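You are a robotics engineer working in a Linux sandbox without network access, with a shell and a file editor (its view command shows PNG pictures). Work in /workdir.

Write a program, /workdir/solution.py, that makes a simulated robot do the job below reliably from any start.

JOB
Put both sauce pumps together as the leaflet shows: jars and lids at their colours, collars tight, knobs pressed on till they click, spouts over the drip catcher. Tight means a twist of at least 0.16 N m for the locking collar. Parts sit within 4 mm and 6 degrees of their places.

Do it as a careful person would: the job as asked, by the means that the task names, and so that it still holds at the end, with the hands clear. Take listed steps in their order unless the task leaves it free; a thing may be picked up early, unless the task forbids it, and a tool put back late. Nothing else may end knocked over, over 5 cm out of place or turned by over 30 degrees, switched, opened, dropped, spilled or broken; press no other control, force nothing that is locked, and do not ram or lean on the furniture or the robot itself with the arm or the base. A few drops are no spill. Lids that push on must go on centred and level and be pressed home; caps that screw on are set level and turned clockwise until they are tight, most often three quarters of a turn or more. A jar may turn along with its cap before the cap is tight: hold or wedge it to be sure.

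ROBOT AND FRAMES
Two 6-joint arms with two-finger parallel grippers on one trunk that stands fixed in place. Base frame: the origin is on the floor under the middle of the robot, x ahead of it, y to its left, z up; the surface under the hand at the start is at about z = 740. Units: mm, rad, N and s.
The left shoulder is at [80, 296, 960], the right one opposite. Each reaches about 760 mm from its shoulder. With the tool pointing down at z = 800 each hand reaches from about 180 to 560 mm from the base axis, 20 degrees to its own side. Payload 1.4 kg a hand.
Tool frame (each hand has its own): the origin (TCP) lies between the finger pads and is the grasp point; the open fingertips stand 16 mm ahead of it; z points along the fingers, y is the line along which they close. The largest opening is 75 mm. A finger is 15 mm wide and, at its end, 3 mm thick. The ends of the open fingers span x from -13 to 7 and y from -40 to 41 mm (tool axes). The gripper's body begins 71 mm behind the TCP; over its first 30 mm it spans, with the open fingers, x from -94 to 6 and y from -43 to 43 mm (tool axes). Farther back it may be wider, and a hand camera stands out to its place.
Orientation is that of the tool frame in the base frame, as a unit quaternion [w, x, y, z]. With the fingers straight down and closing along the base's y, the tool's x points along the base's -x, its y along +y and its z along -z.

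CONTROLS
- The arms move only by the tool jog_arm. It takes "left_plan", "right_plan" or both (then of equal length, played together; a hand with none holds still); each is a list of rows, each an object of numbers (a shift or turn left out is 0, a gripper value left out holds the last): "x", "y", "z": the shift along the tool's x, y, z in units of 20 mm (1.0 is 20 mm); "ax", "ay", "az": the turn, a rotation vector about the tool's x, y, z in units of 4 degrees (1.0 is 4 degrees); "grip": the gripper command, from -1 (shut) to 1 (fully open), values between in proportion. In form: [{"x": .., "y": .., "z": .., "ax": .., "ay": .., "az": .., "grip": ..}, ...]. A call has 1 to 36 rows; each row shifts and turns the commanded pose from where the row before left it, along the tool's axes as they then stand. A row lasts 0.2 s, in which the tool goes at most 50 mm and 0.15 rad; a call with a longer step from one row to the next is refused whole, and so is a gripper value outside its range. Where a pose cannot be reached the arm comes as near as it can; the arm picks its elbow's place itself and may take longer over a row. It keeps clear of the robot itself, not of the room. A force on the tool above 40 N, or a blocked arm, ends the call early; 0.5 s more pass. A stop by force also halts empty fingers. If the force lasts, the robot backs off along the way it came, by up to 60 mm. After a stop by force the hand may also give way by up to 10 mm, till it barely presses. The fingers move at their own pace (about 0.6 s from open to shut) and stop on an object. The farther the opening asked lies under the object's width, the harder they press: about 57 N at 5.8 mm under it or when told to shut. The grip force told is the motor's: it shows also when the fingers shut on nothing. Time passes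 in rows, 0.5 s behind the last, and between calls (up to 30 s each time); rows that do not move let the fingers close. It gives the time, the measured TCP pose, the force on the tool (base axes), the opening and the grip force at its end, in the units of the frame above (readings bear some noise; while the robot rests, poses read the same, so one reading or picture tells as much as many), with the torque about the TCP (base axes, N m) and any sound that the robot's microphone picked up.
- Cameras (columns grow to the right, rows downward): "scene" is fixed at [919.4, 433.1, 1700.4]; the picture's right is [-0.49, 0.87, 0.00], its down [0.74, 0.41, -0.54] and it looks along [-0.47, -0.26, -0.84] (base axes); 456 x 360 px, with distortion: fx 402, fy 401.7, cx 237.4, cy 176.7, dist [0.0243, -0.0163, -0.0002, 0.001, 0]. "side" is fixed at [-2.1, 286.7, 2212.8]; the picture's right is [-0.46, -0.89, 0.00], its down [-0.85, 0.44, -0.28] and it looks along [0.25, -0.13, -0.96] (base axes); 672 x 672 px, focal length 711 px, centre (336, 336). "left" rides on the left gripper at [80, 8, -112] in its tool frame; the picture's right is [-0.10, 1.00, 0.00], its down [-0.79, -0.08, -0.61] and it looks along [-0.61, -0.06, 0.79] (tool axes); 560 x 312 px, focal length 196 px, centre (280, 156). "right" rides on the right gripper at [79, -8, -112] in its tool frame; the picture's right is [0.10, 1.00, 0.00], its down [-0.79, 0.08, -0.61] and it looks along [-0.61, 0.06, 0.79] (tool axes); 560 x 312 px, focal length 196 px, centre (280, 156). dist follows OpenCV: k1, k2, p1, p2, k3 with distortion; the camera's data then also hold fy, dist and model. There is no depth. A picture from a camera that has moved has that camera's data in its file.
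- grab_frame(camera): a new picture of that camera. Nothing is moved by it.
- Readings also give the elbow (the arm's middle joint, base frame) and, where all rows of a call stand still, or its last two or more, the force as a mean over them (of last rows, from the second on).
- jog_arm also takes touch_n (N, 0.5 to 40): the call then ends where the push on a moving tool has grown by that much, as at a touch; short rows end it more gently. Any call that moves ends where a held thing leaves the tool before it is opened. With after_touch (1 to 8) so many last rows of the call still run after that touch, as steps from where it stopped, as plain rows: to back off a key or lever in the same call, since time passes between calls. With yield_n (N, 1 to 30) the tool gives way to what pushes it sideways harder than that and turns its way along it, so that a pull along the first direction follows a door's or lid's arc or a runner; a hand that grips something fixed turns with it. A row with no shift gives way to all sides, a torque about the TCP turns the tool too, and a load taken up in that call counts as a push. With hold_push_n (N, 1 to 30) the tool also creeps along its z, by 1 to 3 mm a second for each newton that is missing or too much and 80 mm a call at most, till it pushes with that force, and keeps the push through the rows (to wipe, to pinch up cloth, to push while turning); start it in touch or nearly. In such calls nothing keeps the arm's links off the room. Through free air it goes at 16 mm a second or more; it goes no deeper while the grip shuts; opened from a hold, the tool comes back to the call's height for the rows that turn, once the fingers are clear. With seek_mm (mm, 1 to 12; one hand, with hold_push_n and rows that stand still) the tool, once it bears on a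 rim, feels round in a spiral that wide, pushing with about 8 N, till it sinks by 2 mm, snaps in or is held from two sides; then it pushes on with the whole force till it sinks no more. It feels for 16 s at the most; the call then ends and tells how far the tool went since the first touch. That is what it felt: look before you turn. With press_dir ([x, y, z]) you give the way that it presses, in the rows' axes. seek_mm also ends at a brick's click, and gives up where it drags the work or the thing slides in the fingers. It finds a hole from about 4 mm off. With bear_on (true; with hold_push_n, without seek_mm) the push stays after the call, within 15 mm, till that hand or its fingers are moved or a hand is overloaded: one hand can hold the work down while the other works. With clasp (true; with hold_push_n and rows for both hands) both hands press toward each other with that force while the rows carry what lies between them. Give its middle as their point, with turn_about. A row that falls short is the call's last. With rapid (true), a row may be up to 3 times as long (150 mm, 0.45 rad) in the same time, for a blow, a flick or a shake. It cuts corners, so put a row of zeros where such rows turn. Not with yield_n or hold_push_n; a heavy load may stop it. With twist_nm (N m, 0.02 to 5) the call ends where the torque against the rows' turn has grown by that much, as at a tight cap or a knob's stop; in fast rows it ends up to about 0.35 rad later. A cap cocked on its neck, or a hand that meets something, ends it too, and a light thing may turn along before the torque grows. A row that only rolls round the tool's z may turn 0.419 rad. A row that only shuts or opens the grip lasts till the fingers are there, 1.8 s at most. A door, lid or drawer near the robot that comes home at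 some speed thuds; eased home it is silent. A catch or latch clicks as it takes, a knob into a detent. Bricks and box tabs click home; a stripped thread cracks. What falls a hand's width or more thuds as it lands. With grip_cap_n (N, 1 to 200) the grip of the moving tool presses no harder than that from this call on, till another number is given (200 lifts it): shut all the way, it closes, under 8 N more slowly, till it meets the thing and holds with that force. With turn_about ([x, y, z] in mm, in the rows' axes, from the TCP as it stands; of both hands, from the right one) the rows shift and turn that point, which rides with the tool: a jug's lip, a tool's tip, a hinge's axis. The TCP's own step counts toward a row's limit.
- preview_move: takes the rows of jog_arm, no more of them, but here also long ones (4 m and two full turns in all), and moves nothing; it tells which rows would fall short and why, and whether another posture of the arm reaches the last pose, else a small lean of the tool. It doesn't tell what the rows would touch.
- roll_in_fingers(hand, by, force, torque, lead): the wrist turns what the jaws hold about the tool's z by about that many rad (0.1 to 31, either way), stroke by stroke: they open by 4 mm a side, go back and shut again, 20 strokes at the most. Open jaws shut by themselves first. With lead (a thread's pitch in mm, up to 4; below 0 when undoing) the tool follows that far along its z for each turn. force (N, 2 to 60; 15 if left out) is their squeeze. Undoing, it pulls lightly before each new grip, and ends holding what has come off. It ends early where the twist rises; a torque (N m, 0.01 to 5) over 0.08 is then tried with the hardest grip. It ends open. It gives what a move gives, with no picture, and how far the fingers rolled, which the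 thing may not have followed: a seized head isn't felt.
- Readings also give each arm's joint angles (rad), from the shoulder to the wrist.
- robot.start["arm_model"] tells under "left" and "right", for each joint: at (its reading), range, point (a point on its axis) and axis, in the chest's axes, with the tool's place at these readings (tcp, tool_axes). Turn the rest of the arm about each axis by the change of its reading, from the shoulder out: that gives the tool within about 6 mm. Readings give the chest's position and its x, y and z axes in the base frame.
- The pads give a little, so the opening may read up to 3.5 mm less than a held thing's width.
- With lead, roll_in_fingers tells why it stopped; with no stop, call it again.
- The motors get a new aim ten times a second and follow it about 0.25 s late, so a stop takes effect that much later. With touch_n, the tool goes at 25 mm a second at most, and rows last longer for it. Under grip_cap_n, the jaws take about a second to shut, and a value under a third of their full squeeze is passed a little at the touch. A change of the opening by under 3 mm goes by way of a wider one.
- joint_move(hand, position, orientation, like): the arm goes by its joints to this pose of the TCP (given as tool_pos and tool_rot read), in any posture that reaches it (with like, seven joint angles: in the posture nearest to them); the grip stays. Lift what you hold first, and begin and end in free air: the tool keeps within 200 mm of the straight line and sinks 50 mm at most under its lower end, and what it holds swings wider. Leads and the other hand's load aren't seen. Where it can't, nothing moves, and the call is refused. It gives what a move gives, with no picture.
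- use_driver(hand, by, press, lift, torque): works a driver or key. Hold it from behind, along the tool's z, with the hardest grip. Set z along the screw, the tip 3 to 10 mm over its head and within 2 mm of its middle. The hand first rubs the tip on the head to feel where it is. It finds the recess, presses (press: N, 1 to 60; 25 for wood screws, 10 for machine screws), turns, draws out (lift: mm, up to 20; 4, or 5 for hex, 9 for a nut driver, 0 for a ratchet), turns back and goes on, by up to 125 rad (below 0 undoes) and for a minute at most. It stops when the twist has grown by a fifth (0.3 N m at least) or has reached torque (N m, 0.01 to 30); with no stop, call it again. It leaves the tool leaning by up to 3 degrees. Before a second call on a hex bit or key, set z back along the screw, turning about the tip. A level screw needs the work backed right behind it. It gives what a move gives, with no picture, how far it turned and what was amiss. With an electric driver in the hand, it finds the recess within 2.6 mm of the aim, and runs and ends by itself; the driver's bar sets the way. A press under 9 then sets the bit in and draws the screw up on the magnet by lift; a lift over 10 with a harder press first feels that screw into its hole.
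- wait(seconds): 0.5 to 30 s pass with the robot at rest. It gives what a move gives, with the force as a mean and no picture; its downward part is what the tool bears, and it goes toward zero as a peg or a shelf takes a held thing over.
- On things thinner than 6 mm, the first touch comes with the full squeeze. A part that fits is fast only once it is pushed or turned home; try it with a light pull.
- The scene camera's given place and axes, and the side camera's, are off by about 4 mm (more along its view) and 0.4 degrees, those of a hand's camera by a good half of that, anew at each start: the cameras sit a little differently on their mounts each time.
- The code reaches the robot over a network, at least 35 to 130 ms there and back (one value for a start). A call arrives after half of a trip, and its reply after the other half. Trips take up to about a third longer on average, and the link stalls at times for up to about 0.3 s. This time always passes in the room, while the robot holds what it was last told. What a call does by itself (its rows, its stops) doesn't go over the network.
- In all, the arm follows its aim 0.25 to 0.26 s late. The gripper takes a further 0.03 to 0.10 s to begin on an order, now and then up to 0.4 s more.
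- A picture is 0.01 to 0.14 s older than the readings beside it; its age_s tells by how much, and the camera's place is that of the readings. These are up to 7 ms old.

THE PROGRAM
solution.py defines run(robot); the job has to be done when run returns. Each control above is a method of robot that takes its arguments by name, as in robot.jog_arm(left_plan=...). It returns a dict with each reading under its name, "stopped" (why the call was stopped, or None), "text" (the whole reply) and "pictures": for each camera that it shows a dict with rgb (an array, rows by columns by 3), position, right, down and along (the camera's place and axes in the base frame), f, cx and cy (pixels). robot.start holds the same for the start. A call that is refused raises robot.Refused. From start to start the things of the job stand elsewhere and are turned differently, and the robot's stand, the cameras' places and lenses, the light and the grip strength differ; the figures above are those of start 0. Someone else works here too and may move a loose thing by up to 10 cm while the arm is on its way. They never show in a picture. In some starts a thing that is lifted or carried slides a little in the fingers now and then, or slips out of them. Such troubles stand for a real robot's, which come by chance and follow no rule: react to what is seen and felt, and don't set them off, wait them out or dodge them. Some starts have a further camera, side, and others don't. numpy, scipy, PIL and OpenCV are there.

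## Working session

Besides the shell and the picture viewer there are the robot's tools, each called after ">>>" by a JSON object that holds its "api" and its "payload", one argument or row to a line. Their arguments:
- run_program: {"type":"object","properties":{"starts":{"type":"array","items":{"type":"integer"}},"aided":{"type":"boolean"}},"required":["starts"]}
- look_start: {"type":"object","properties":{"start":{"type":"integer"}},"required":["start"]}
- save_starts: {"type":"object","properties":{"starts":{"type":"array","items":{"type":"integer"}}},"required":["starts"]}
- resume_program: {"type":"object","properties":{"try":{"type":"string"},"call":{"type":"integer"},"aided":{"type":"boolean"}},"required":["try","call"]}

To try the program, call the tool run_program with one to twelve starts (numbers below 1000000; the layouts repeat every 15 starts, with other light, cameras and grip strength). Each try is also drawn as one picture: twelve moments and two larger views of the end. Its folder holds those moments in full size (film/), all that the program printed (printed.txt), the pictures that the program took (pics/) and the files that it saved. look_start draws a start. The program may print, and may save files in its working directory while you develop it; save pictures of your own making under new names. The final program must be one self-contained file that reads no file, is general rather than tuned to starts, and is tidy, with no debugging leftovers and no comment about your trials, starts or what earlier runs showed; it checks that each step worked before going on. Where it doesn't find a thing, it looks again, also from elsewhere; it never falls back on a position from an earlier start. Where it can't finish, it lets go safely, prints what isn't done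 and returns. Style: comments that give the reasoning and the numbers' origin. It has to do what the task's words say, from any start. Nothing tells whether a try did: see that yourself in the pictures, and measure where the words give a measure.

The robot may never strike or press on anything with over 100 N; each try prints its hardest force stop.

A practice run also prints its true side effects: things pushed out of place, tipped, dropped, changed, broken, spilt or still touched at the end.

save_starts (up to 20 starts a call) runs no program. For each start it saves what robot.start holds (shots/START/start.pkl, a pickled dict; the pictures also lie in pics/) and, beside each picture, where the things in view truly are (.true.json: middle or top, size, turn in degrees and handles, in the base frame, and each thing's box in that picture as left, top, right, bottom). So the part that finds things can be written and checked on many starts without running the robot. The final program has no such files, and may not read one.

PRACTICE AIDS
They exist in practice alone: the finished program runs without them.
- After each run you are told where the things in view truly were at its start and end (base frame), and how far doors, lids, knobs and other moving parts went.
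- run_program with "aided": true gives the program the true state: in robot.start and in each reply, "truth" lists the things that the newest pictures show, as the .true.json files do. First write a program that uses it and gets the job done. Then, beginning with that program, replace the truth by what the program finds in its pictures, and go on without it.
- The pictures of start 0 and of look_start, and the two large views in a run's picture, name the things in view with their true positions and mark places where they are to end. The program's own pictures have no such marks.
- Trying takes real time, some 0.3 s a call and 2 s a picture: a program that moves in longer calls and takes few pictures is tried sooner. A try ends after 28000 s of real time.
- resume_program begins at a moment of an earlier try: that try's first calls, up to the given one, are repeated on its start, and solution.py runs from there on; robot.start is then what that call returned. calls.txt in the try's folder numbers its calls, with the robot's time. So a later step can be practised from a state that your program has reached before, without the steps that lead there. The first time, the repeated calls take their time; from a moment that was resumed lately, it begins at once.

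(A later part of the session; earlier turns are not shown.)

View /workdir/view/a.png

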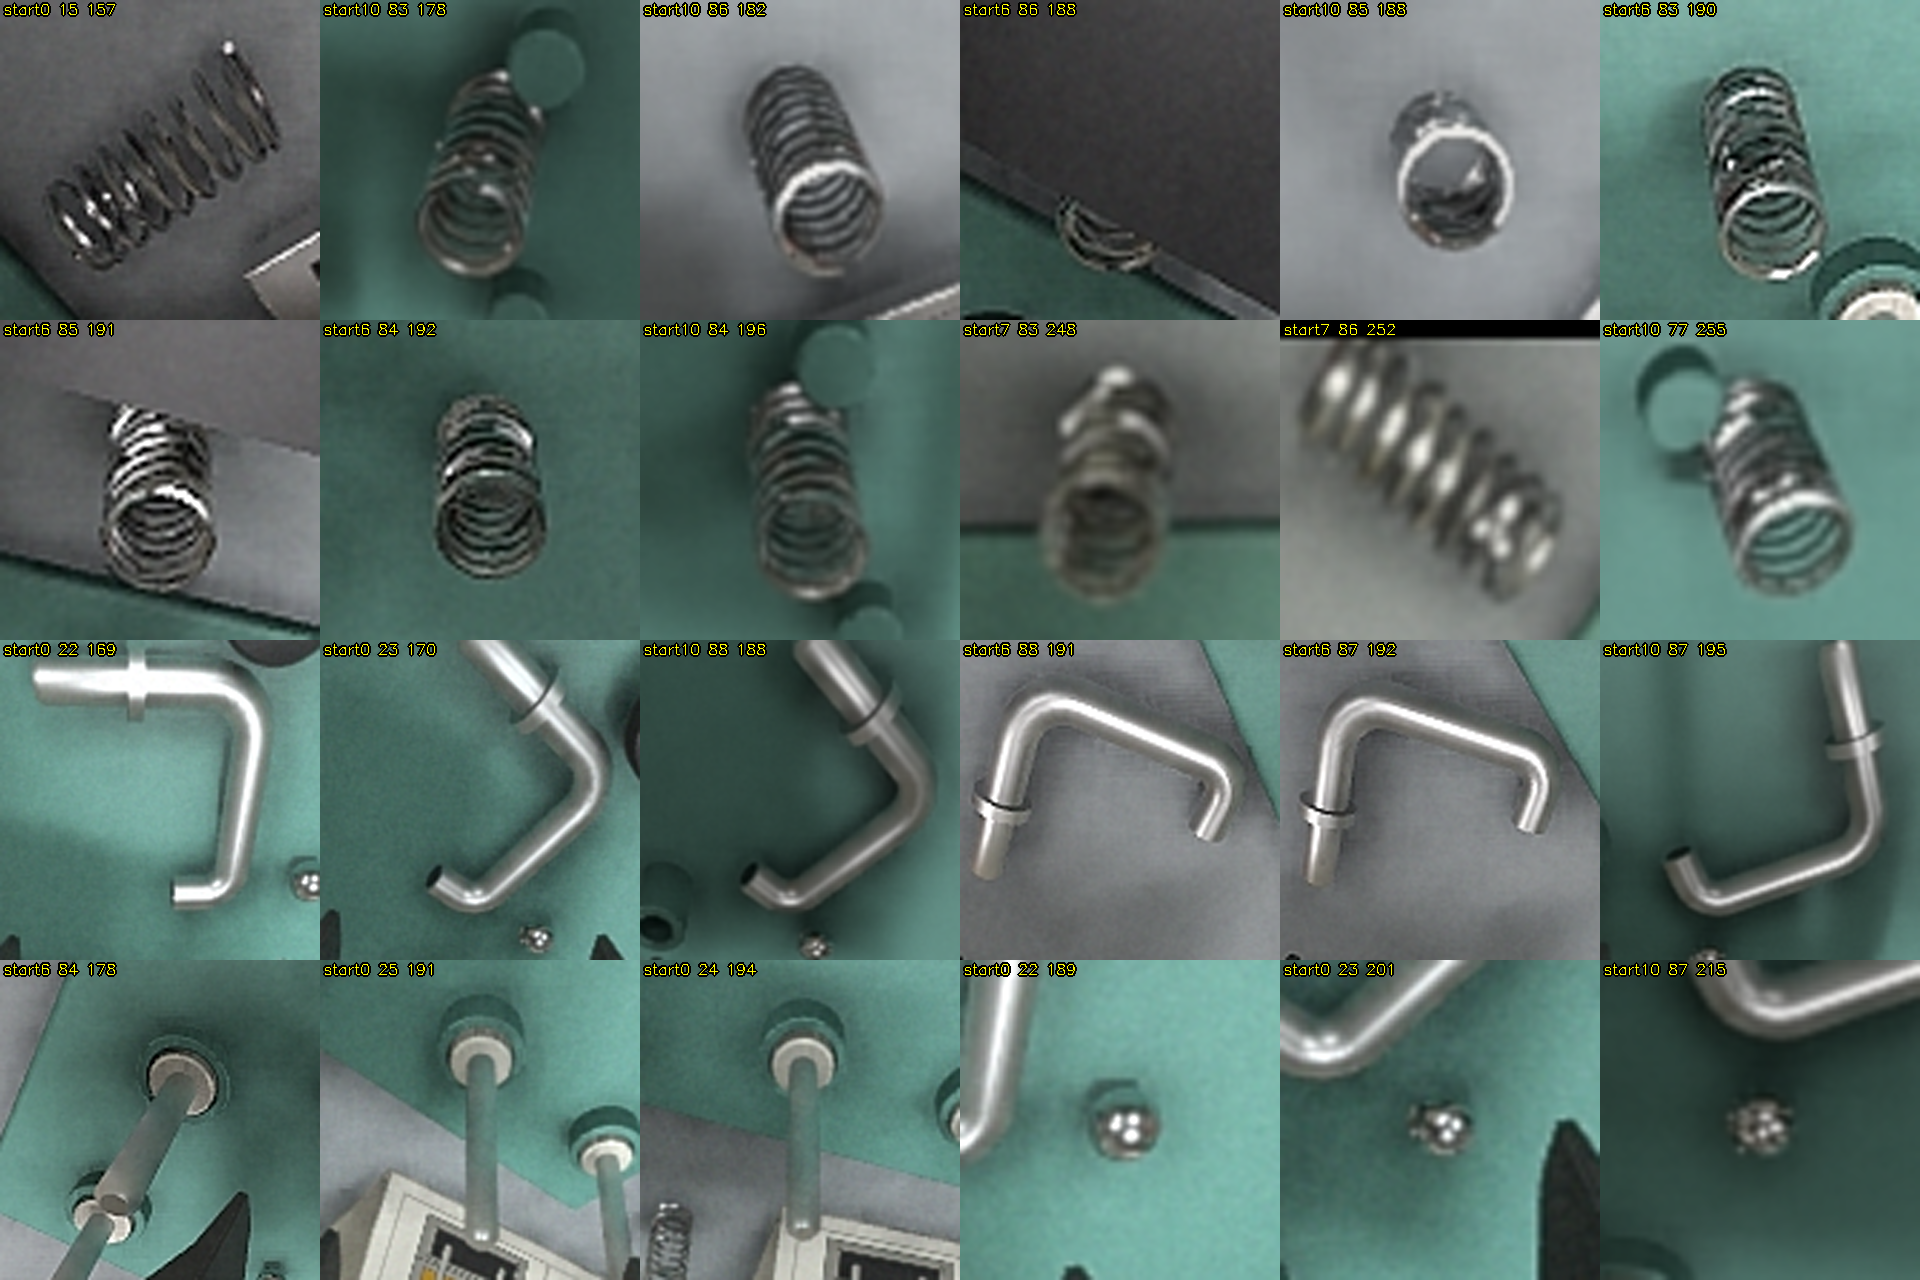

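```bash
cd /workdir; ls; wc -l src/*.py tools/*.py; ls runs
```

```text
pics
runs
shots
solution.py
src
start0
tools
view
  144 src/arm.py
   42 src/explore_lib.py
  182 src/kin.py
  122 src/shape.py
  185 src/view.py
   42 src/x1.py
   69 src/x2.py
   59 src/x3.py
   22 tools/b0.py
   27 tools/bun0.py
   56 tools/bun1.py
    9 tools/bun2.py
   57 tools/bun3.py
    6 tools/bun4.py
   42 tools/dims.py
   39 tools/err.py
   16 tools/fing0.py
   51 tools/fing1.py
   15 tools/fing2.py
   21 tools/kin0.py
   16 tools/lag.py
   23 tools/lib.py
   14 tools/sheet.py
   19 tools/stiff.py
   15 tools/t_fit.py
   19 tools/t_kin.py
   14 tools/zoom.py
 1326 total
002_start0
003_start0
004_start10
004_start6
004_start7
005_start0
005_start13
006_start0
007_start1
007_start11
007_start12
007_start13
007_start14
007_start2
007_start3
007_start4
007_start5
007_start7
007_start8
007_start9
```

```bash
cd /workdir; cat src/kin.py src/arm.py
```

```text
import math
import numpy as np
import cv2

UP = np.array([0.0, 0.0, 1.0])


def unit(v):
    v = np.asarray(v, float)
    return v / np.linalg.norm(v)


def rot(vector):
    """Rotation matrix of a rotation vector (rad)."""
    return cv2.Rodrigues(np.asarray(vector, float).reshape(3))[0]


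def rotvec(R):
    """Rotation vector (rad) of a rotation matrix."""
    w = np.array([R[2, 1] - R[1, 2], R[0, 2] - R[2, 0], R[1, 0] - R[0, 1]]) / 2
    s = np.linalg.norm(w)
    if s < 1e-3 and np.trace(R) > 1:
        return w
    return cv2.Rodrigues(np.ascontiguousarray(R))[0].ravel()


def rot_x(deg):
    return rot([math.radians(deg), 0, 0])


def rot_y(deg):
    return rot([0, math.radians(deg), 0])


def rot_z(deg):
    return rot([0, 0, math.radians(deg)])


def frame(p=(0, 0, 0), R=None):
    """4 x 4 pose from a position and a rotation matrix."""
    T = np.eye(4)
    T[:3, 3] = p
    if R is not None:
        T[:3, :3] = R
    return T


def inv(T):
    return frame(-T[:3, :3].T @ T[:3, 3], T[:3, :3].T)


def apply(T, points):
    return np.asarray(points, float) @ T[:3, :3].T + T[:3, 3]


def shifted(T, v):
    return frame(T[:3, 3] + v, T[:3, :3])


def nudge(T, step):
    """The pose T shifted (mm) and turned (rad) along its own axes."""
    return T @ frame(step[:3], rot(step[3:]))


def gap(A, B):
    """The step for which nudge(A, step) is B."""
    D = inv(A) @ B
    return np.concatenate([D[:3, 3], rotvec(D[:3, :3])])


def adjoint(T):
    """Takes a small step along the axes of T to the same step along the axes that T is given in."""
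    R = T[:3, :3]
    A = np.zeros((6, 6))
    A[:3, :3] = A[3:, 3:] = R
    A[:3, 3:] = np.cross(T[:3, 3], R.T).T
    return A


def between(A, B, part):
    """The pose that part of the way from A to B."""
    return nudge(A, gap(A, B) * part)


def nearest_rotation(M):
    U, _, Vt = np.linalg.svd(M)
    return U @ np.diag([1, 1, np.linalg.det(U @ Vt)]) @ Vt


def quat_to_matrix(q):
    w, x, y, z = unit(q)
    return np.array([[1 - 2 * (y * y + z * z), 2 * (x * y - w * z), 2 * (x * z + w * y)],
                     [2 * (x * y + w * z), 1 - 2 * (x * x + z * z), 2 * (y * z - w * x)],
                     [2 * (x * z - w * y), 2 * (y * z + w * x), 1 - 2 * (x * x + y * y)]])


def matrix_to_quat(R):
    v = rotvec(R)
    a = np.linalg.norm(v)
    return [math.cos(a / 2), *(v * (math.sin(a / 2) / a if a > 1e-9 else 0.5))]


def wrap(deg):
    return (deg + 180) % 360 - 180


DOWN = np.diag([-1.0, 1.0, -1.0])  # fingers straight down, camera on the robot's side

# Link lengths read off robot.start["arm_model"]; both arms are alike, and angles are used in the left arm's sense.
SIDE = {'left': 1.0, 'right': -1.0}
SHOULDER_OFF, UPPER, FORE, FORE_BEND = 20.0, 264.0, math.hypot(245, 60), math.atan2(60, 245)
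WRIST, TCP_IN_WRIST = 74.0, np.array([44.0, 0.0, 166.3])
Q_LOW = np.array([-2.58, -1.536, 0.035, -1.536, 0.035, -2.059])
Q_HIGH = np.array([2.58, 2.059, 3.054, 1.536, 3.107, 2.059])


def arm_base(hand):
    return np.array([60.0, 300.0 * SIDE[hand], 960.0])


def forward(hand, q):
    """Tool pose at the six joint angles, and a point and the axis of each joint."""
    c, s = math.cos(q[0]), math.sin(q[0])
    out, side = np.array([c, -s, 0.0]), np.array([s, c, 0.0])
    base = arm_base(hand)
    shoulder = base + SHOULDER_OFF * out
    elbow = shoulder + UPPER * (math.sin(q[1]) * out + math.cos(q[1]) * UP)
    a = q[1] + q[2] - math.pi / 2 - FORE_BEND
    knuckle = elbow + FORE * (math.cos(a) * out - math.sin(a) * UP)
    pitch = q[1] + q[2] + q[3] - math.pi
    down = -math.sin(pitch) * out - math.cos(pitch) * UP
    ahead = math.cos(pitch) * out - math.sin(pitch) * UP
    wrist = knuckle + WRIST * down
    b = q[4] - math.pi / 2
    z = math.cos(b) * down + math.sin(b) * side
    y0 = math.cos(b) * side - math.sin(b) * down
    x = -math.cos(q[5]) * ahead - math.sin(q[5]) * y0
    y = math.cos(q[5]) * y0 - math.sin(q[5]) * ahead
    R = np.array([x, y, z]).T
    return (frame(wrist + R @ TCP_IN_WRIST, R), np.array([base, shoulder, elbow, knuckle, wrist, wrist]),
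            np.array([-UP, side, side, side, ahead, -z]))


def inverse(hand, T):
    """Joint angles (elbow up) for a tool pose, or for a stack of them. Too far a pose gets the stretched arm."""
    x, y, z = T[..., :3, 0], T[..., :3, 1], T[..., :3, 2]
    w = T[..., :3, 3] - TCP_IN_WRIST[0] * x - TCP_IN_WRIST[2] * z - arm_base(hand)
    q0 = -np.arctan2(w[..., 1], w[..., 0])
    c, s = np.cos(q0), np.sin(q0)
    pitch = np.arctan2(s * z[..., 1] - c * z[..., 0], -z[..., 2])
    b = np.arcsin(np.clip(s * z[..., 0] + c * z[..., 1], -1, 1))
    r = np.hypot(w[..., 0], w[..., 1]) - SHOULDER_OFF + WRIST * np.sin(pitch)
    h = w[..., 2] + WRIST * np.cos(pitch)
    d = np.clip(np.hypot(r, h), 30, UPPER + FORE - 1e-6)
    q1 = np.arctan2(r, h) - np.arccos((UPPER ** 2 + d * d - FORE ** 2) / (2 * UPPER * d))
    q2 = math.pi + FORE_BEND - np.arccos((UPPER ** 2 + FORE ** 2 - d * d) / (2 * UPPER * FORE))
    ahead = np.stack([np.cos(pitch) * c, -np.cos(pitch) * s, -np.sin(pitch)], -1)
    q5 = np.arctan2(-(ahead * y).sum(-1), -(ahead * x).sum(-1))
    return np.stack([q0, q1, q2, pitch + math.pi - q1 - q2, b + math.pi / 2, q5], -1)


def joint_room(q):
    """Angle (rad) left to the nearest joint stop or to the stretched elbow; negative where out of reach."""
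    return np.minimum(np.minimum(q - Q_LOW, Q_HIGH - q).min(-1), (q[..., 2] - FORE_BEND - 0.25) / 2)


def tool_jacobian(hand, q):
    """How the tool shifts and turns, along its own axes, with each joint."""
    T, points, axes = forward(hand, q)
    return np.hstack([np.cross(axes, T[:3, 3] - points) @ T[:3, :3], axes @ T[:3, :3]]).T


def gravity_torque(hand, q):
    """Torque (N m) of the links' weight about each joint, from rough masses (kg) at the links' middles."""
    T, points, axes = forward(hand, q)
    masses = [((points[2] + points[3]) / 2, 1.0, 3), (points[4], 0.8, 4), (apply(T, [-40, 0, -100]), 0.9, 6),
              ((points[1] + points[2]) / 2, 1.2, 2)]
    torque = np.zeros(6)
    for at, mass, joints in masses:
        arm = at - points[:joints]
        torque[:joints] += 9.8e-3 * mass * (axes[:joints, 1] * arm[:, 0] - axes[:joints, 0] * arm[:, 1])
    return torque


# ---------------------------------------------------------------- moving an arm

# A joint comes to rest short of its command by this much (rad), when moved down and up: its friction.
LAG = np.array([[-4, -13, -11, -6, -7, -5], [4, 13, 6, 7.5, 7, 6]]) / 1000
LEVER = np.array([400, 450, 330, 240, 170, 60])  # mm that the tool and its load move for one rad of each joint

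# Why the true tool is not where it is read, as (usual value, spread); all are refined from the pictures.
OFFSET, FLEX, PLAY, BASE, WOBBLE = slice(0, 6), slice(6, 12), slice(12, 18), slice(18, 24), slice(24, 30)
ARM_USUAL = np.concatenate([np.radians([0, 0, -0.5, 0.7, 0, 0]),  # joint zeros
                            np.radians([0, 0.05, 0.22, 0.55, 0.3, 0.3]),  # give under gravity, per N m
                            np.radians([-0.17, -0.03, 0, -0.03, -0.08, 0]),  # play, taken up against the motor
                            np.zeros(12)])  # the arm's foot, and a rest that changes with the posture
ARM_SPREAD = np.concatenate([np.radians([1.0, 1.0, 1.5, 2.0, 1.3, 1.5]), np.radians([0.01, 0.05, 0.2, 0.4, 0.5, 0.4]),
                             np.radians([0.05, 0.04, 0.05, 0.06, 0.06, 0.06]),
                             [3, 3, 3, 0.004, 0.004, 0.004], [0.9, 0.9, 0.9, 0.003, 0.003, 0.003]])


class Trouble(Exception):
    """A step did not go as planned; the caller looks again and tries anew."""


class Arm:
    """One arm. Poses that go in and out are true ones; the readings' error and the joints' lag are made up for here."""

    def __init__(self, robot, hand):
        self.robot, self.hand = robot, hand
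        self.error = ARM_USUAL.copy()
        self.lag = np.zeros(6)  # command less reading
        self.aim = None  # the commanded pose, where it is known
        self.held = None
        self.take(robot.start)

    def take(self, reply):
        self.reply = reply
        self.read = frame(reply[self.hand + '_tool_pos'], quat_to_matrix(reply[self.hand + '_tool_rot']))
        self.q = inverse(self.hand, self.read)
        self.width = float(reply[self.hand + '_grip_width'])
        self.force = np.array(reply[self.hand + '_contact_force'], float)
        if self.aim is not None:
            self.lag = inverse(self.hand, self.aim) - self.q

    def joint_terms(self, q, lag):
        return np.hstack([np.eye(6), np.diag(gravity_torque(self.hand, q)), np.diag(np.tanh(lag / 0.003))])

    def foot(self):
        base = frame(arm_base(self.hand))
        return nudge(base, self.error[BASE]) @ inv(base)

    def pose(self):
        """Where the tool truly is."""
        q = self.q + self.joint_terms(self.q, self.lag) @ self.error[:18]
        return self.foot() @ nudge(forward(self.hand, q)[0], self.error[WOBBLE])

    def sensitivity(self):
        """How pose() changes with each term of the error."""
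        return np.hstack([tool_jacobian(self.hand, self.q) @ self.joint_terms(self.q, self.lag),
                          adjoint(inv(self.read) @ frame(arm_base(self.hand))), np.eye(6)])

    def joints_for(self, T, start=None):
        """The joint readings at which the tool truly has the pose T, when it comes from the readings start."""
        true = inverse(self.hand, inv(self.foot()) @ T @ inv(nudge(np.eye(4), self.error[WOBBLE])))
        q = true - self.joint_terms(true, self.lag) @ self.error[:18]
        way = q - (self.q if start is None else start)
        return true - self.joint_terms(q, np.where(np.abs(way) > 0.0005, np.sign(way) * LAG[1], self.lag)) @ self.error[:18]

    def jog(self, rows, **options):
        self.take(self.robot.jog_arm(**{self.hand + '_plan': rows}, **options))
        return self.reply['stopped']

    def resync(self):
        """Makes the commanded pose known again, after a call in which the robot chose its own way."""
        target = forward(self.hand, self.q + np.clip(self.lag, LAG[0], LAG[1]))[0]
        self.aim = target
        self.take(self.robot.joint_move(hand=self.hand, position=[float(v) for v in target[:3, 3]],
                                        orientation=[float(v) for v in matrix_to_quat(target[:3, :3])]))

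    def rows_to(self, commands):
        """Rows that lead the commanded pose through the given ones, within the limits of 50 mm and 0.15 rad a row."""
        rows = []
        for T in commands:
            whole = gap(self.aim, T)
            n = max(1, math.ceil(max(np.linalg.norm(whole[:3]) / 49, np.linalg.norm(whole[3:]) / 0.148)))
            for k in range(n):
                step = gap(self.aim, T) / (n - k)
                self.aim = nudge(self.aim, step)
                rows.append(dict(zip(('x', 'y', 'z', 'ax', 'ay', 'az'),
                                     map(float, np.concatenate([step[:3] / 20, np.degrees(step[3:]) / 4])))))
        return rows

    def run(self, rows, **options):
        for first in range(0, len(rows), 36):
            stopped = self.jog(rows[first:first + 36], **options)
            if stopped or any('out of reach' in key and key.startswith(self.hand) for key in self.reply):
                self.aim = None
                raise Trouble(f'the {self.hand} arm was stopped: {stopped or "out of reach"}')

    def follow(self, path, opening=None, share=1.0, **options):
        """Goes through joint readings, one to a row. Each command leads by the lag that its joint will have."""
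        if self.aim is None:
            self.resync()
        commands, at, lag = [], self.q, np.clip(self.lag, 2 * LAG[0], 2 * LAG[1])
        for q in path:
            way = q - at
            moving = np.abs(way) * LEVER > 0.1
            usual = np.where(way > 0, LAG[1], LAG[0])
            # A joint that goes on the same way by a little keeps the lag that it has shown.
            keeps = (lag * way > 0) & (np.abs(q - self.q) < 0.03) & (np.abs(lag) > 0.5 * np.abs(usual))
            lag = np.where(moving & ~keeps, share * usual, lag)
            at = np.where(moving, q, at)
            commands.append(forward(self.hand, at + lag)[0])
        rows = self.rows_to(commands)
        if opening is not None:
            rows[0]['grip'] = float(opening / 37.5 - 1)
        self.run(rows, **options)

    def line(self, T, pace, start=None):
        """Joint readings along the straight line to the true pose T, about pace mm apart."""
        at, A = (self.q, self.pose()) if start is None else start
        whole = gap(A, T)
        n = max(1, math.ceil(max(np.linalg.norm(whole[:3]), 340 * np.linalg.norm(whole[3:])) / pace))
        path = []
        for k in range(n):
            at = self.joints_for(between(A, T, (k + 1) / n), at)
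            path.append(at)
        return path

    def swing(self, q, start, pace=44.0):
        """Joint readings evenly from start to q, no farther apart than a row can go."""
        poses = [forward(self.hand, start + (q - start) * k / 8)[0] for k in range(9)]
        steps = [gap(A, B) for A, B in zip(poses, poses[1:])]
        n = max(1, math.ceil(8 * max(max(np.linalg.norm(s[:3]), 340 * np.linalg.norm(s[3:])) for s in steps) / pace))
        return [start + (q - start) * (k + 1) / n for k in range(n)]

    def settle(self, T, within=0.5, point=(0, 0, 0), tries=5):
        """Creeps up on the pose T till the point (tool axes) is within so many mm. Reversals are made a little short,
        since a joint is easy to move on, and hard to take back."""
        for _ in range(tries):
            miss = gap(self.pose(), T)
            if np.linalg.norm(miss[:3] + np.cross(miss[3:], point)) < within and np.linalg.norm(miss[3:]) < 0.012:
                return True
            self.follow([self.joints_for(T)], share=0.75)
        return False
```

```bash
cd /workdir; cat src/shape.py src/view.py
```

```text
# ---------------------------------------------------------------- shapes

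def prism(x, y, half_x, half_y, z0, z1, corner=0.0):
    """An upright box with rounded corners."""
    return (x, y, half_x, half_y, z0, z1, corner)


def disc(x, y, radius, z0, z1):
    return prism(x, y, radius, radius, z0, z1, radius)


def prism_distance(prisms, p):
    """Signed distance of the points p to the nearest of the prisms."""
    x, y, hx, hy, z0, z1, r = prisms.T[:, :, None]
    dx, dy = np.abs(p[:, 0] - x) - (hx - r), np.abs(p[:, 1] - y) - (hy - r)
    side = np.hypot(np.maximum(dx, 0), np.maximum(dy, 0)) + np.minimum(np.maximum(dx, dy), 0) - r
    dz = np.maximum(z0 - p[:, 2], p[:, 2] - z1)
    return (np.hypot(np.maximum(side, 0), np.maximum(dz, 0)) + np.minimum(np.maximum(side, dz), 0)).min(0)


def spread(a, b, step):
    """Evenly spaced points between a and b, short of both ends."""
    a, b = np.array(a, float), np.array(b, float)
    n = max(1, round(np.linalg.norm(b - a) / step))
    return a + (b - a) * ((np.arange(n) + 0.5) / n)[:, None]


class Shape:
    """A part as prisms less hollows, plus round bars. It gives distances (for sight lines and for the room that the
    hand needs) and the edges that a camera can see of it."""

    def __init__(self, solid, hollow=(), bars=(), lines=(), step=2.0):
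        self.solid = np.array(solid, float).reshape(-1, 7)
        self.hollow = np.array(hollow, float).reshape(-1, 7) + [0, 0, 0, 0, -0.01, 0.01, 0]
        # A hollow that reaches a face is cut well through it.
        for h in self.hollow:
            for k, way in ((4, -1), (5, 1)):
                if prism_distance(self.solid, np.array([[h[0] + h[2] - 0.1, h[1], h[k] + 0.3 * way]]))[0] > 0:
                    h[k] += 2 * way
        self.bars = [(np.array(a, float), np.array(b, float), r) for a, b, r in bars]
        rows = []  # point, direction, radius: an edge has radius 0, else the point is on the axis of something round

        def line(a, b, radius=0.0):
            rows.extend([*p, *unit(np.subtract(b, a)), radius] for p in spread(a, b, step))

        for x, y, hx, hy, z0, z1, r in list(solid) + list(hollow):
            corners = [(x + sx * (hx - r), y + sy * (hy - r)) for sx, sy in ((1, 1), (-1, 1), (-1, -1), (1, -1))]
            for k, c in enumerate(corners):
                if k == 0 or hx > r:
                    line((*c, z0), (*c, z1), r)
                n, out = corners[(k + 1) % 4], r * rot_z(90 * k + 90)[:2, 0]
                for z in (z0, z1):
                    if c != n:
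                        line((*(c + out), z), (*(n + out), z))
                    if r:
                        for a in spread([k * math.pi / 2], [(k + 1) * math.pi / 2], min(step / r, 0.3))[:, 0]:
                            rows.append([c[0] + r * math.cos(a), c[1] + r * math.sin(a), z, -math.sin(a), math.cos(a), 0, 0])
        for a, b, r in self.bars:
            if (a != b).any():
                line(a, b, r)
        for a, b in lines:
            line(a, b)
        self.rows = np.array(rows, float).reshape(-1, 7)
        ends = [(x + s * hx, y + s * hy, z) for x, y, hx, hy, z0, z1, r in solid for s, z in ((-1, z0), (1, z1))]
        ends += [p + s * r for a, b, r in self.bars for p in (a, b) for s in (-1, 1)]
        self.low, self.high = np.min(ends, 0), np.max(ends, 0)
        self.middle, self.radius = (self.low + self.high) / 2, np.linalg.norm(self.high - self.low) / 2

    def distance(self, p):
        d = prism_distance(self.solid, p) if len(self.solid) else np.full(len(p), 1e3)
        if len(self.hollow):
            d = np.maximum(d, -prism_distance(self.hollow, p))
        for a, b, r in self.bars:
            t = np.clip((p - a) @ (b - a) / max((b - a) @ (b - a), 1e-9), 0, 1)
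            d = np.minimum(d, np.linalg.norm(p - a - t[:, None] * (b - a), axis=1) - r)
        return d

    def blocks(self, p, eye, margin=-0.25):
        """Which of the points p it hides from the eye; the rays are walked in steps of the free distance."""
        ray = eye - p
        length = np.linalg.norm(ray, axis=1)
        ray = ray / length[:, None]
        safe = np.where(np.abs(ray) < 1e-9, 1e-9, ray)
        a, b = (self.low - 3 - p) / safe, (self.high + 3 - p) / safe
        t, end = np.maximum(np.minimum(a, b).max(1), 0.8), np.minimum(np.maximum(a, b).min(1), length)
        hidden = np.zeros(len(p), bool)
        live = np.flatnonzero(t < end)
        while len(live):
            d = self.distance(p[live] + t[live, None] * ray[live]) - margin
            hidden[live[d < 0]] = True
            t[live] += np.maximum(d, 1.0 + 0.02 * t[live])
            live = live[(d >= 0) & (t[live] < end[live])]
        return hidden

    def outline(self, eye):
        """Points and directions of all edges, and of the outlines of round pieces as seen from the eye."""
        sharp, round_ = self.rows[self.rows[:, 6] == 0], self.rows[self.rows[:, 6] > 0]
        points, along = [sharp[:, :3]], [sharp[:, 3:6]]
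        c, t, r = round_[:, :3], round_[:, 3:6], round_[:, 6:]
        to_eye = eye - c
        to_eye -= (to_eye * t).sum(1, keepdims=True) * t
        far = np.maximum(np.linalg.norm(to_eye, axis=1, keepdims=True), 1e-6)
        cos = np.minimum(r / far, 1)
        for s in (-1, 1):
            points.append(c + r * (cos * to_eye + s * np.sqrt(1 - cos ** 2) * np.cross(t, to_eye)) / far)
            along.append(t)
        for a, b, r in self.bars:
            if (a == b).all():
                w, cos = unit(eye - a), r / np.linalg.norm(eye - a)
                u = unit(np.cross(w, [0.31, 0.83, 0.07]))
                angle = np.linspace(0, 2 * math.pi, 32, endpoint=False)[:, None]
                out = np.cos(angle) * u + np.sin(angle) * np.cross(w, u)
                points.append(a + r * (cos * w + math.sqrt(1 - cos ** 2) * out))
                along.append(np.cross(w, out))
        return np.vstack(points), np.vstack(along)

    def visible(self, points, eye):
        ok = np.abs(self.distance(points)) < 0.35
        ok[ok] = ~self.blocks(points[ok], eye)
        return ok


# ---------------------------------------------------------------- pictures and edge fitting

GAMMA = 1.5


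def lookup(image, uv):
    """Bilinear samples of a float image at points of any array shape (..., 2)."""
    flat = np.ascontiguousarray(uv, np.float32).reshape(-1, uv.shape[-2], 2)
    out = cv2.remap(image, flat, None, cv2.INTER_LINEAR, borderMode=cv2.BORDER_REPLICATE)
    return out.reshape(uv.shape[:-1] + image.shape[2:])


class Picture:
    """One picture of a hand camera, with its edges."""

    def __init__(self, data, covered=None):
        self.rgb = np.asarray(data['rgb'])
        self.f = float(data['f'])
        self.centre = np.array([data['cx'] - 0.5, data['cy'] - 0.5])  # pixel indices count from the first one's middle
        self.read = frame(data['position'], nearest_rotation(np.array([data['right'], data['down'], data['along']]).T))
        self.height, self.width = self.rgb.shape[:2]
        self.covered = np.zeros(self.rgb.shape[:2], bool) if covered is None else covered
        # Edges are placed on the light's own scale, where blur is even-handed, and then scaled by the brightness
        # round about, so that the edges of black parts count as well.
        level = self.rgb.astype(np.float32) / 128 + 0.03
        tone = cv2.GaussianBlur(level ** GAMMA, (0, 0), 0.6)
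        gain = 64 / GAMMA * cv2.GaussianBlur(tone, (0, 0), 4) ** (0.5 / GAMMA - 1)
        self.gx = cv2.Scharr(tone, cv2.CV_32F, 1, 0, scale=1 / 32) * gain
        self.gy = cv2.Scharr(tone, cv2.CV_32F, 0, 1, scale=1 / 32) * gain
        self.fields = {}

    def project(self, p):
        return p[..., :2] / np.maximum(p[..., 2:], 1.0) * self.f + self.centre

    def rays(self, uv):
        xy = (np.asarray(uv, float) - self.centre) / self.f
        return np.concatenate([xy, np.ones(xy.shape[:-1] + (1,))], -1)

    def shows(self, p, border=2):
        uv = self.project(p)
        ok = (p[:, 2] > 20) & (uv.min(1) > border) & (uv[:, 0] < self.width - 1 - border) & (uv[:, 1] < self.height - 1 - border)
        at = np.rint(uv[ok]).astype(int)
        ok[ok] = ~self.covered[at[:, 1], at[:, 0]]
        return ok

    def field(self, blur):
        """Thin edges as (cos, sin) of twice their normal's angle. Clutter of all directions averages to zero in it."""
        if not self.fields:
            xx, yy, xy = [(a * b).sum(2) / 3 for a, b in ((self.gx, self.gx), (self.gy, self.gy), (self.gx, self.gy))]
            strength = np.sqrt(xx + yy)
            thin = np.maximum(strength - cv2.GaussianBlur(strength, (0, 0), 1.6) - 0.15, 0)
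            scale = thin / (thin + 1.2) / (xx + yy + 1e-6) * ~self.covered
            self.fields[0] = np.dstack([(xx - yy) * scale, 2 * xy * scale]).astype(np.float32)
        if blur not in self.fields:
            self.fields[blur] = cv2.GaussianBlur(self.fields[0], (0, 0), blur) * np.float32(math.hypot(1, blur / 0.8))
        return self.fields[blur]


class Edges:
    """The edges of a shape that a picture should show if the shape has the pose T in the camera's frame."""

    def __init__(self, picture, shape, T, others=(), most=500):
        self.picture = picture
        eye = inv(T)[:3, 3]
        p, t = shape.outline(eye)
        ok = picture.shows(apply(T, p))
        ok[ok] = shape.visible(p[ok], eye)
        for other, U in others:
            if ok.any():
                ok[ok] = ~other.blocks(apply(inv(U) @ T, p[ok]), inv(U)[:3, 3], 0.3)
        self.index = np.flatnonzero(ok)
        if len(self.index) > most:
            self.index = self.index[np.linspace(0, len(self.index) - 1, most).astype(int)]
        self.p, self.t = p[self.index], t[self.index]
        self.place(T)

    def place(self, T):
        """Sets the pixels, their normals, their weights and how they move with a nudge of T."""
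        pic, R = self.picture, T[:3, :3]
        c = apply(T, self.p)
        z = np.maximum(c[:, 2], 1.0)
        D = np.zeros((len(c), 2, 3))
        D[:, 0, 0] = D[:, 1, 1] = pic.f / z
        D[:, :, 2] = -pic.f * c[:, :2] / z[:, None] ** 2
        D = D @ R
        self.uv = pic.project(c)
        self.J = np.concatenate([D, np.cross(self.p[:, None, :], D)], 2)
        d = np.einsum('nij,nj->ni', D, self.t)
        length = np.linalg.norm(d, axis=1) + 1e-9
        self.normal = np.stack([-d[:, 1], d[:, 0]], 1) / length[:, None]
        self.weight = np.minimum(length * z / pic.f, 1.0)  # an edge seen end-on counts for little
        self.double = np.stack([self.normal[:, 0] ** 2 - self.normal[:, 1] ** 2, 2 * self.normal.prod(1)], 1)

    def scores(self, steps, blur):
        """Mean agreement with the picture's edges after each of the nudges."""
        moved = self.uv + (self.J.reshape(-1, 6) @ steps.T).T.reshape(len(steps), -1, 2)
        seen = lookup(self.picture.field(blur), moved)
        return seen.reshape(len(steps), -1) @ (self.double * self.weight[:, None]).ravel().astype(np.float32) / self.weight.sum()

    def territory(self):
        """How far each point may look to either side before an edge belongs to a parallel neighbour."""
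        n, uv = self.normal.astype(np.float32), self.uv.astype(np.float32)
        t = n[:, ::-1] * np.float32([1, -1])
        across, along = n @ uv.T - (n * uv).sum(1)[:, None], t @ uv.T - (t * uv).sum(1)[:, None]
        near = (np.abs(along) < np.minimum(3 * np.abs(across), 4)) & (np.abs(n @ n.T) > 0.9) & (np.abs(across) > 0.8)
        return (np.where(near & (across < 0), across / 2, -99).max(1), np.where(near & (across > 0), across / 2, 99).min(1))

    def match(self, reach, territory=None):
        """For each point the offset (pixels along its normal) of the best edge within reach, and that edge's worth."""
        s = np.arange(-reach - 1, reach + 1.01, 0.5)
        at = self.uv[:, None, :] + s[None, :, None] * self.normal[:, None, :]
        gx, gy = lookup(self.picture.gx, at), lookup(self.picture.gy, at)
        nx, ny = self.normal[:, 0, None, None], self.normal[:, 1, None, None]
        across = np.sqrt(((gx * nx + gy * ny) ** 2).mean(2))
        whole = np.sqrt((gx * gx + gy * gy).mean(2)) + 1e-6
        mid = across[:, 1:-1]
        peak = (mid >= across[:, :-2]) & (mid > across[:, 2:])
        if territory is not None:
            peak &= (s[1:-1] > territory[0][:, None] - 0.25) & (s[1:-1] < territory[1][:, None] + 0.25)
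        worth = peak * mid ** 2 / (mid ** 2 + 6) * (mid / whole[:, 1:-1]) ** 6
        k = (worth * mid ** 0.3 * np.exp(-0.5 * (s[1:-1] / reach * 1.5) ** 2)).argmax(1)
        n = np.arange(len(k))
        a, b, c = across[n, k], across[n, k + 1], across[n, k + 2]
        return s[k + 1] + 0.25 * np.clip((a - c) / np.minimum(a - 2 * b + c, -1e-6), -1, 1), worth[n, k]


class Fit:
    """Where a shape is in a picture, from a guess T (in the camera's frame) and that guess's covariance."""

    def __init__(self, picture, shape, T, covariance, others=(), seed=0):
        self.T, self.score, self.count = T, 0.0, 0
        self.guess, self.prior = T, np.linalg.inv(covariance)
        root = np.linalg.cholesky(covariance)
        random = np.random.default_rng(seed)
        # Coarse to fine: draw nudges, keep the best few, draw again round them, until they agree within a pixel.
        for attempt in range(2):
            edges = Edges(picture, shape, self.T, others, 160)
            if len(edges.p) < 12:
                return
            offset = gap(T, self.T)
            steps = random.standard_normal((1500 if attempt == 0 else 400, 6)) @ root.T
            steps[0] = 0
            across = np.einsum('ni,nij->nj', edges.normal, edges.J)
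            for _ in range(7):
                scatter = float(np.sqrt(np.mean((across @ (steps - steps.mean(0)).T) ** 2)))
                if scatter < 0.6:
                    break
                blur = 0.7 if scatter < 2.5 else 1.4 if scatter < 7 else 2.8
                total = steps + offset
                worth = edges.scores(steps, blur) - 0.003 * ((total @ self.prior) * total).sum(1)
                best = steps[np.argsort(-worth)[:24]]
                width = 0.4 * np.linalg.cholesky(np.cov(best.T) + 0.01 * np.cov(steps.T) + 1e-4 * covariance)
                steps = np.vstack([best, np.repeat(best, 16, 0) + random.standard_normal((384, 6)) @ width.T])
                if _ >= 3:
                    steps = np.vstack([best[:1], best[0] + 0.7 * (steps - steps.mean(0))])
            self.T = nudge(self.T, steps[0])
            if np.abs(edges.J @ steps[0]).max() < 6:
                break
            root = root * 0.35
        self.refine(picture, shape, others)

    def refine(self, picture, shape, others):
        """Least squares on the nearest edges, with less and less patience for those far off."""
        edges = self.edges = Edges(picture, shape, self.T, others)
        if len(edges.p) < 12:
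            return
        territory = edges.territory()
        for reach in (2.5, 2, 1.5, 1.5, 1.5):
            off, worth = edges.match(reach, territory if reach < 2.5 else None)
            A = np.einsum('ni,nij->nj', edges.normal, edges.J)
            step = np.zeros(6)
            for _ in range(3):
                w = edges.weight * worth / (1 + ((off - A @ step) / (0.4 * reach)) ** 2) ** 2
                # Neighbouring points err alike (bevels, blur), so a whole part is trusted like 40 points of 0.5 pixel.
                scale = min(0.4, 40 / max(w.sum(), 1)) / 0.5 ** 2
                H, g = scale * (A.T * w) @ A, scale * (A.T * w) @ off
                step = np.linalg.solve(H + self.prior, g - self.prior @ gap(self.guess, self.T))
            self.T = nudge(self.T, step)
            edges.place(self.T)
        self.information, self.pull = H, g - H @ step
        self.off, self.found = off - A @ step, worth * np.exp(-0.5 * ((off - A @ step) / 0.8) ** 2)
        self.count = float(edges.weight.sum())
        self.score = float(edges.weight @ self.found) / self.count
```

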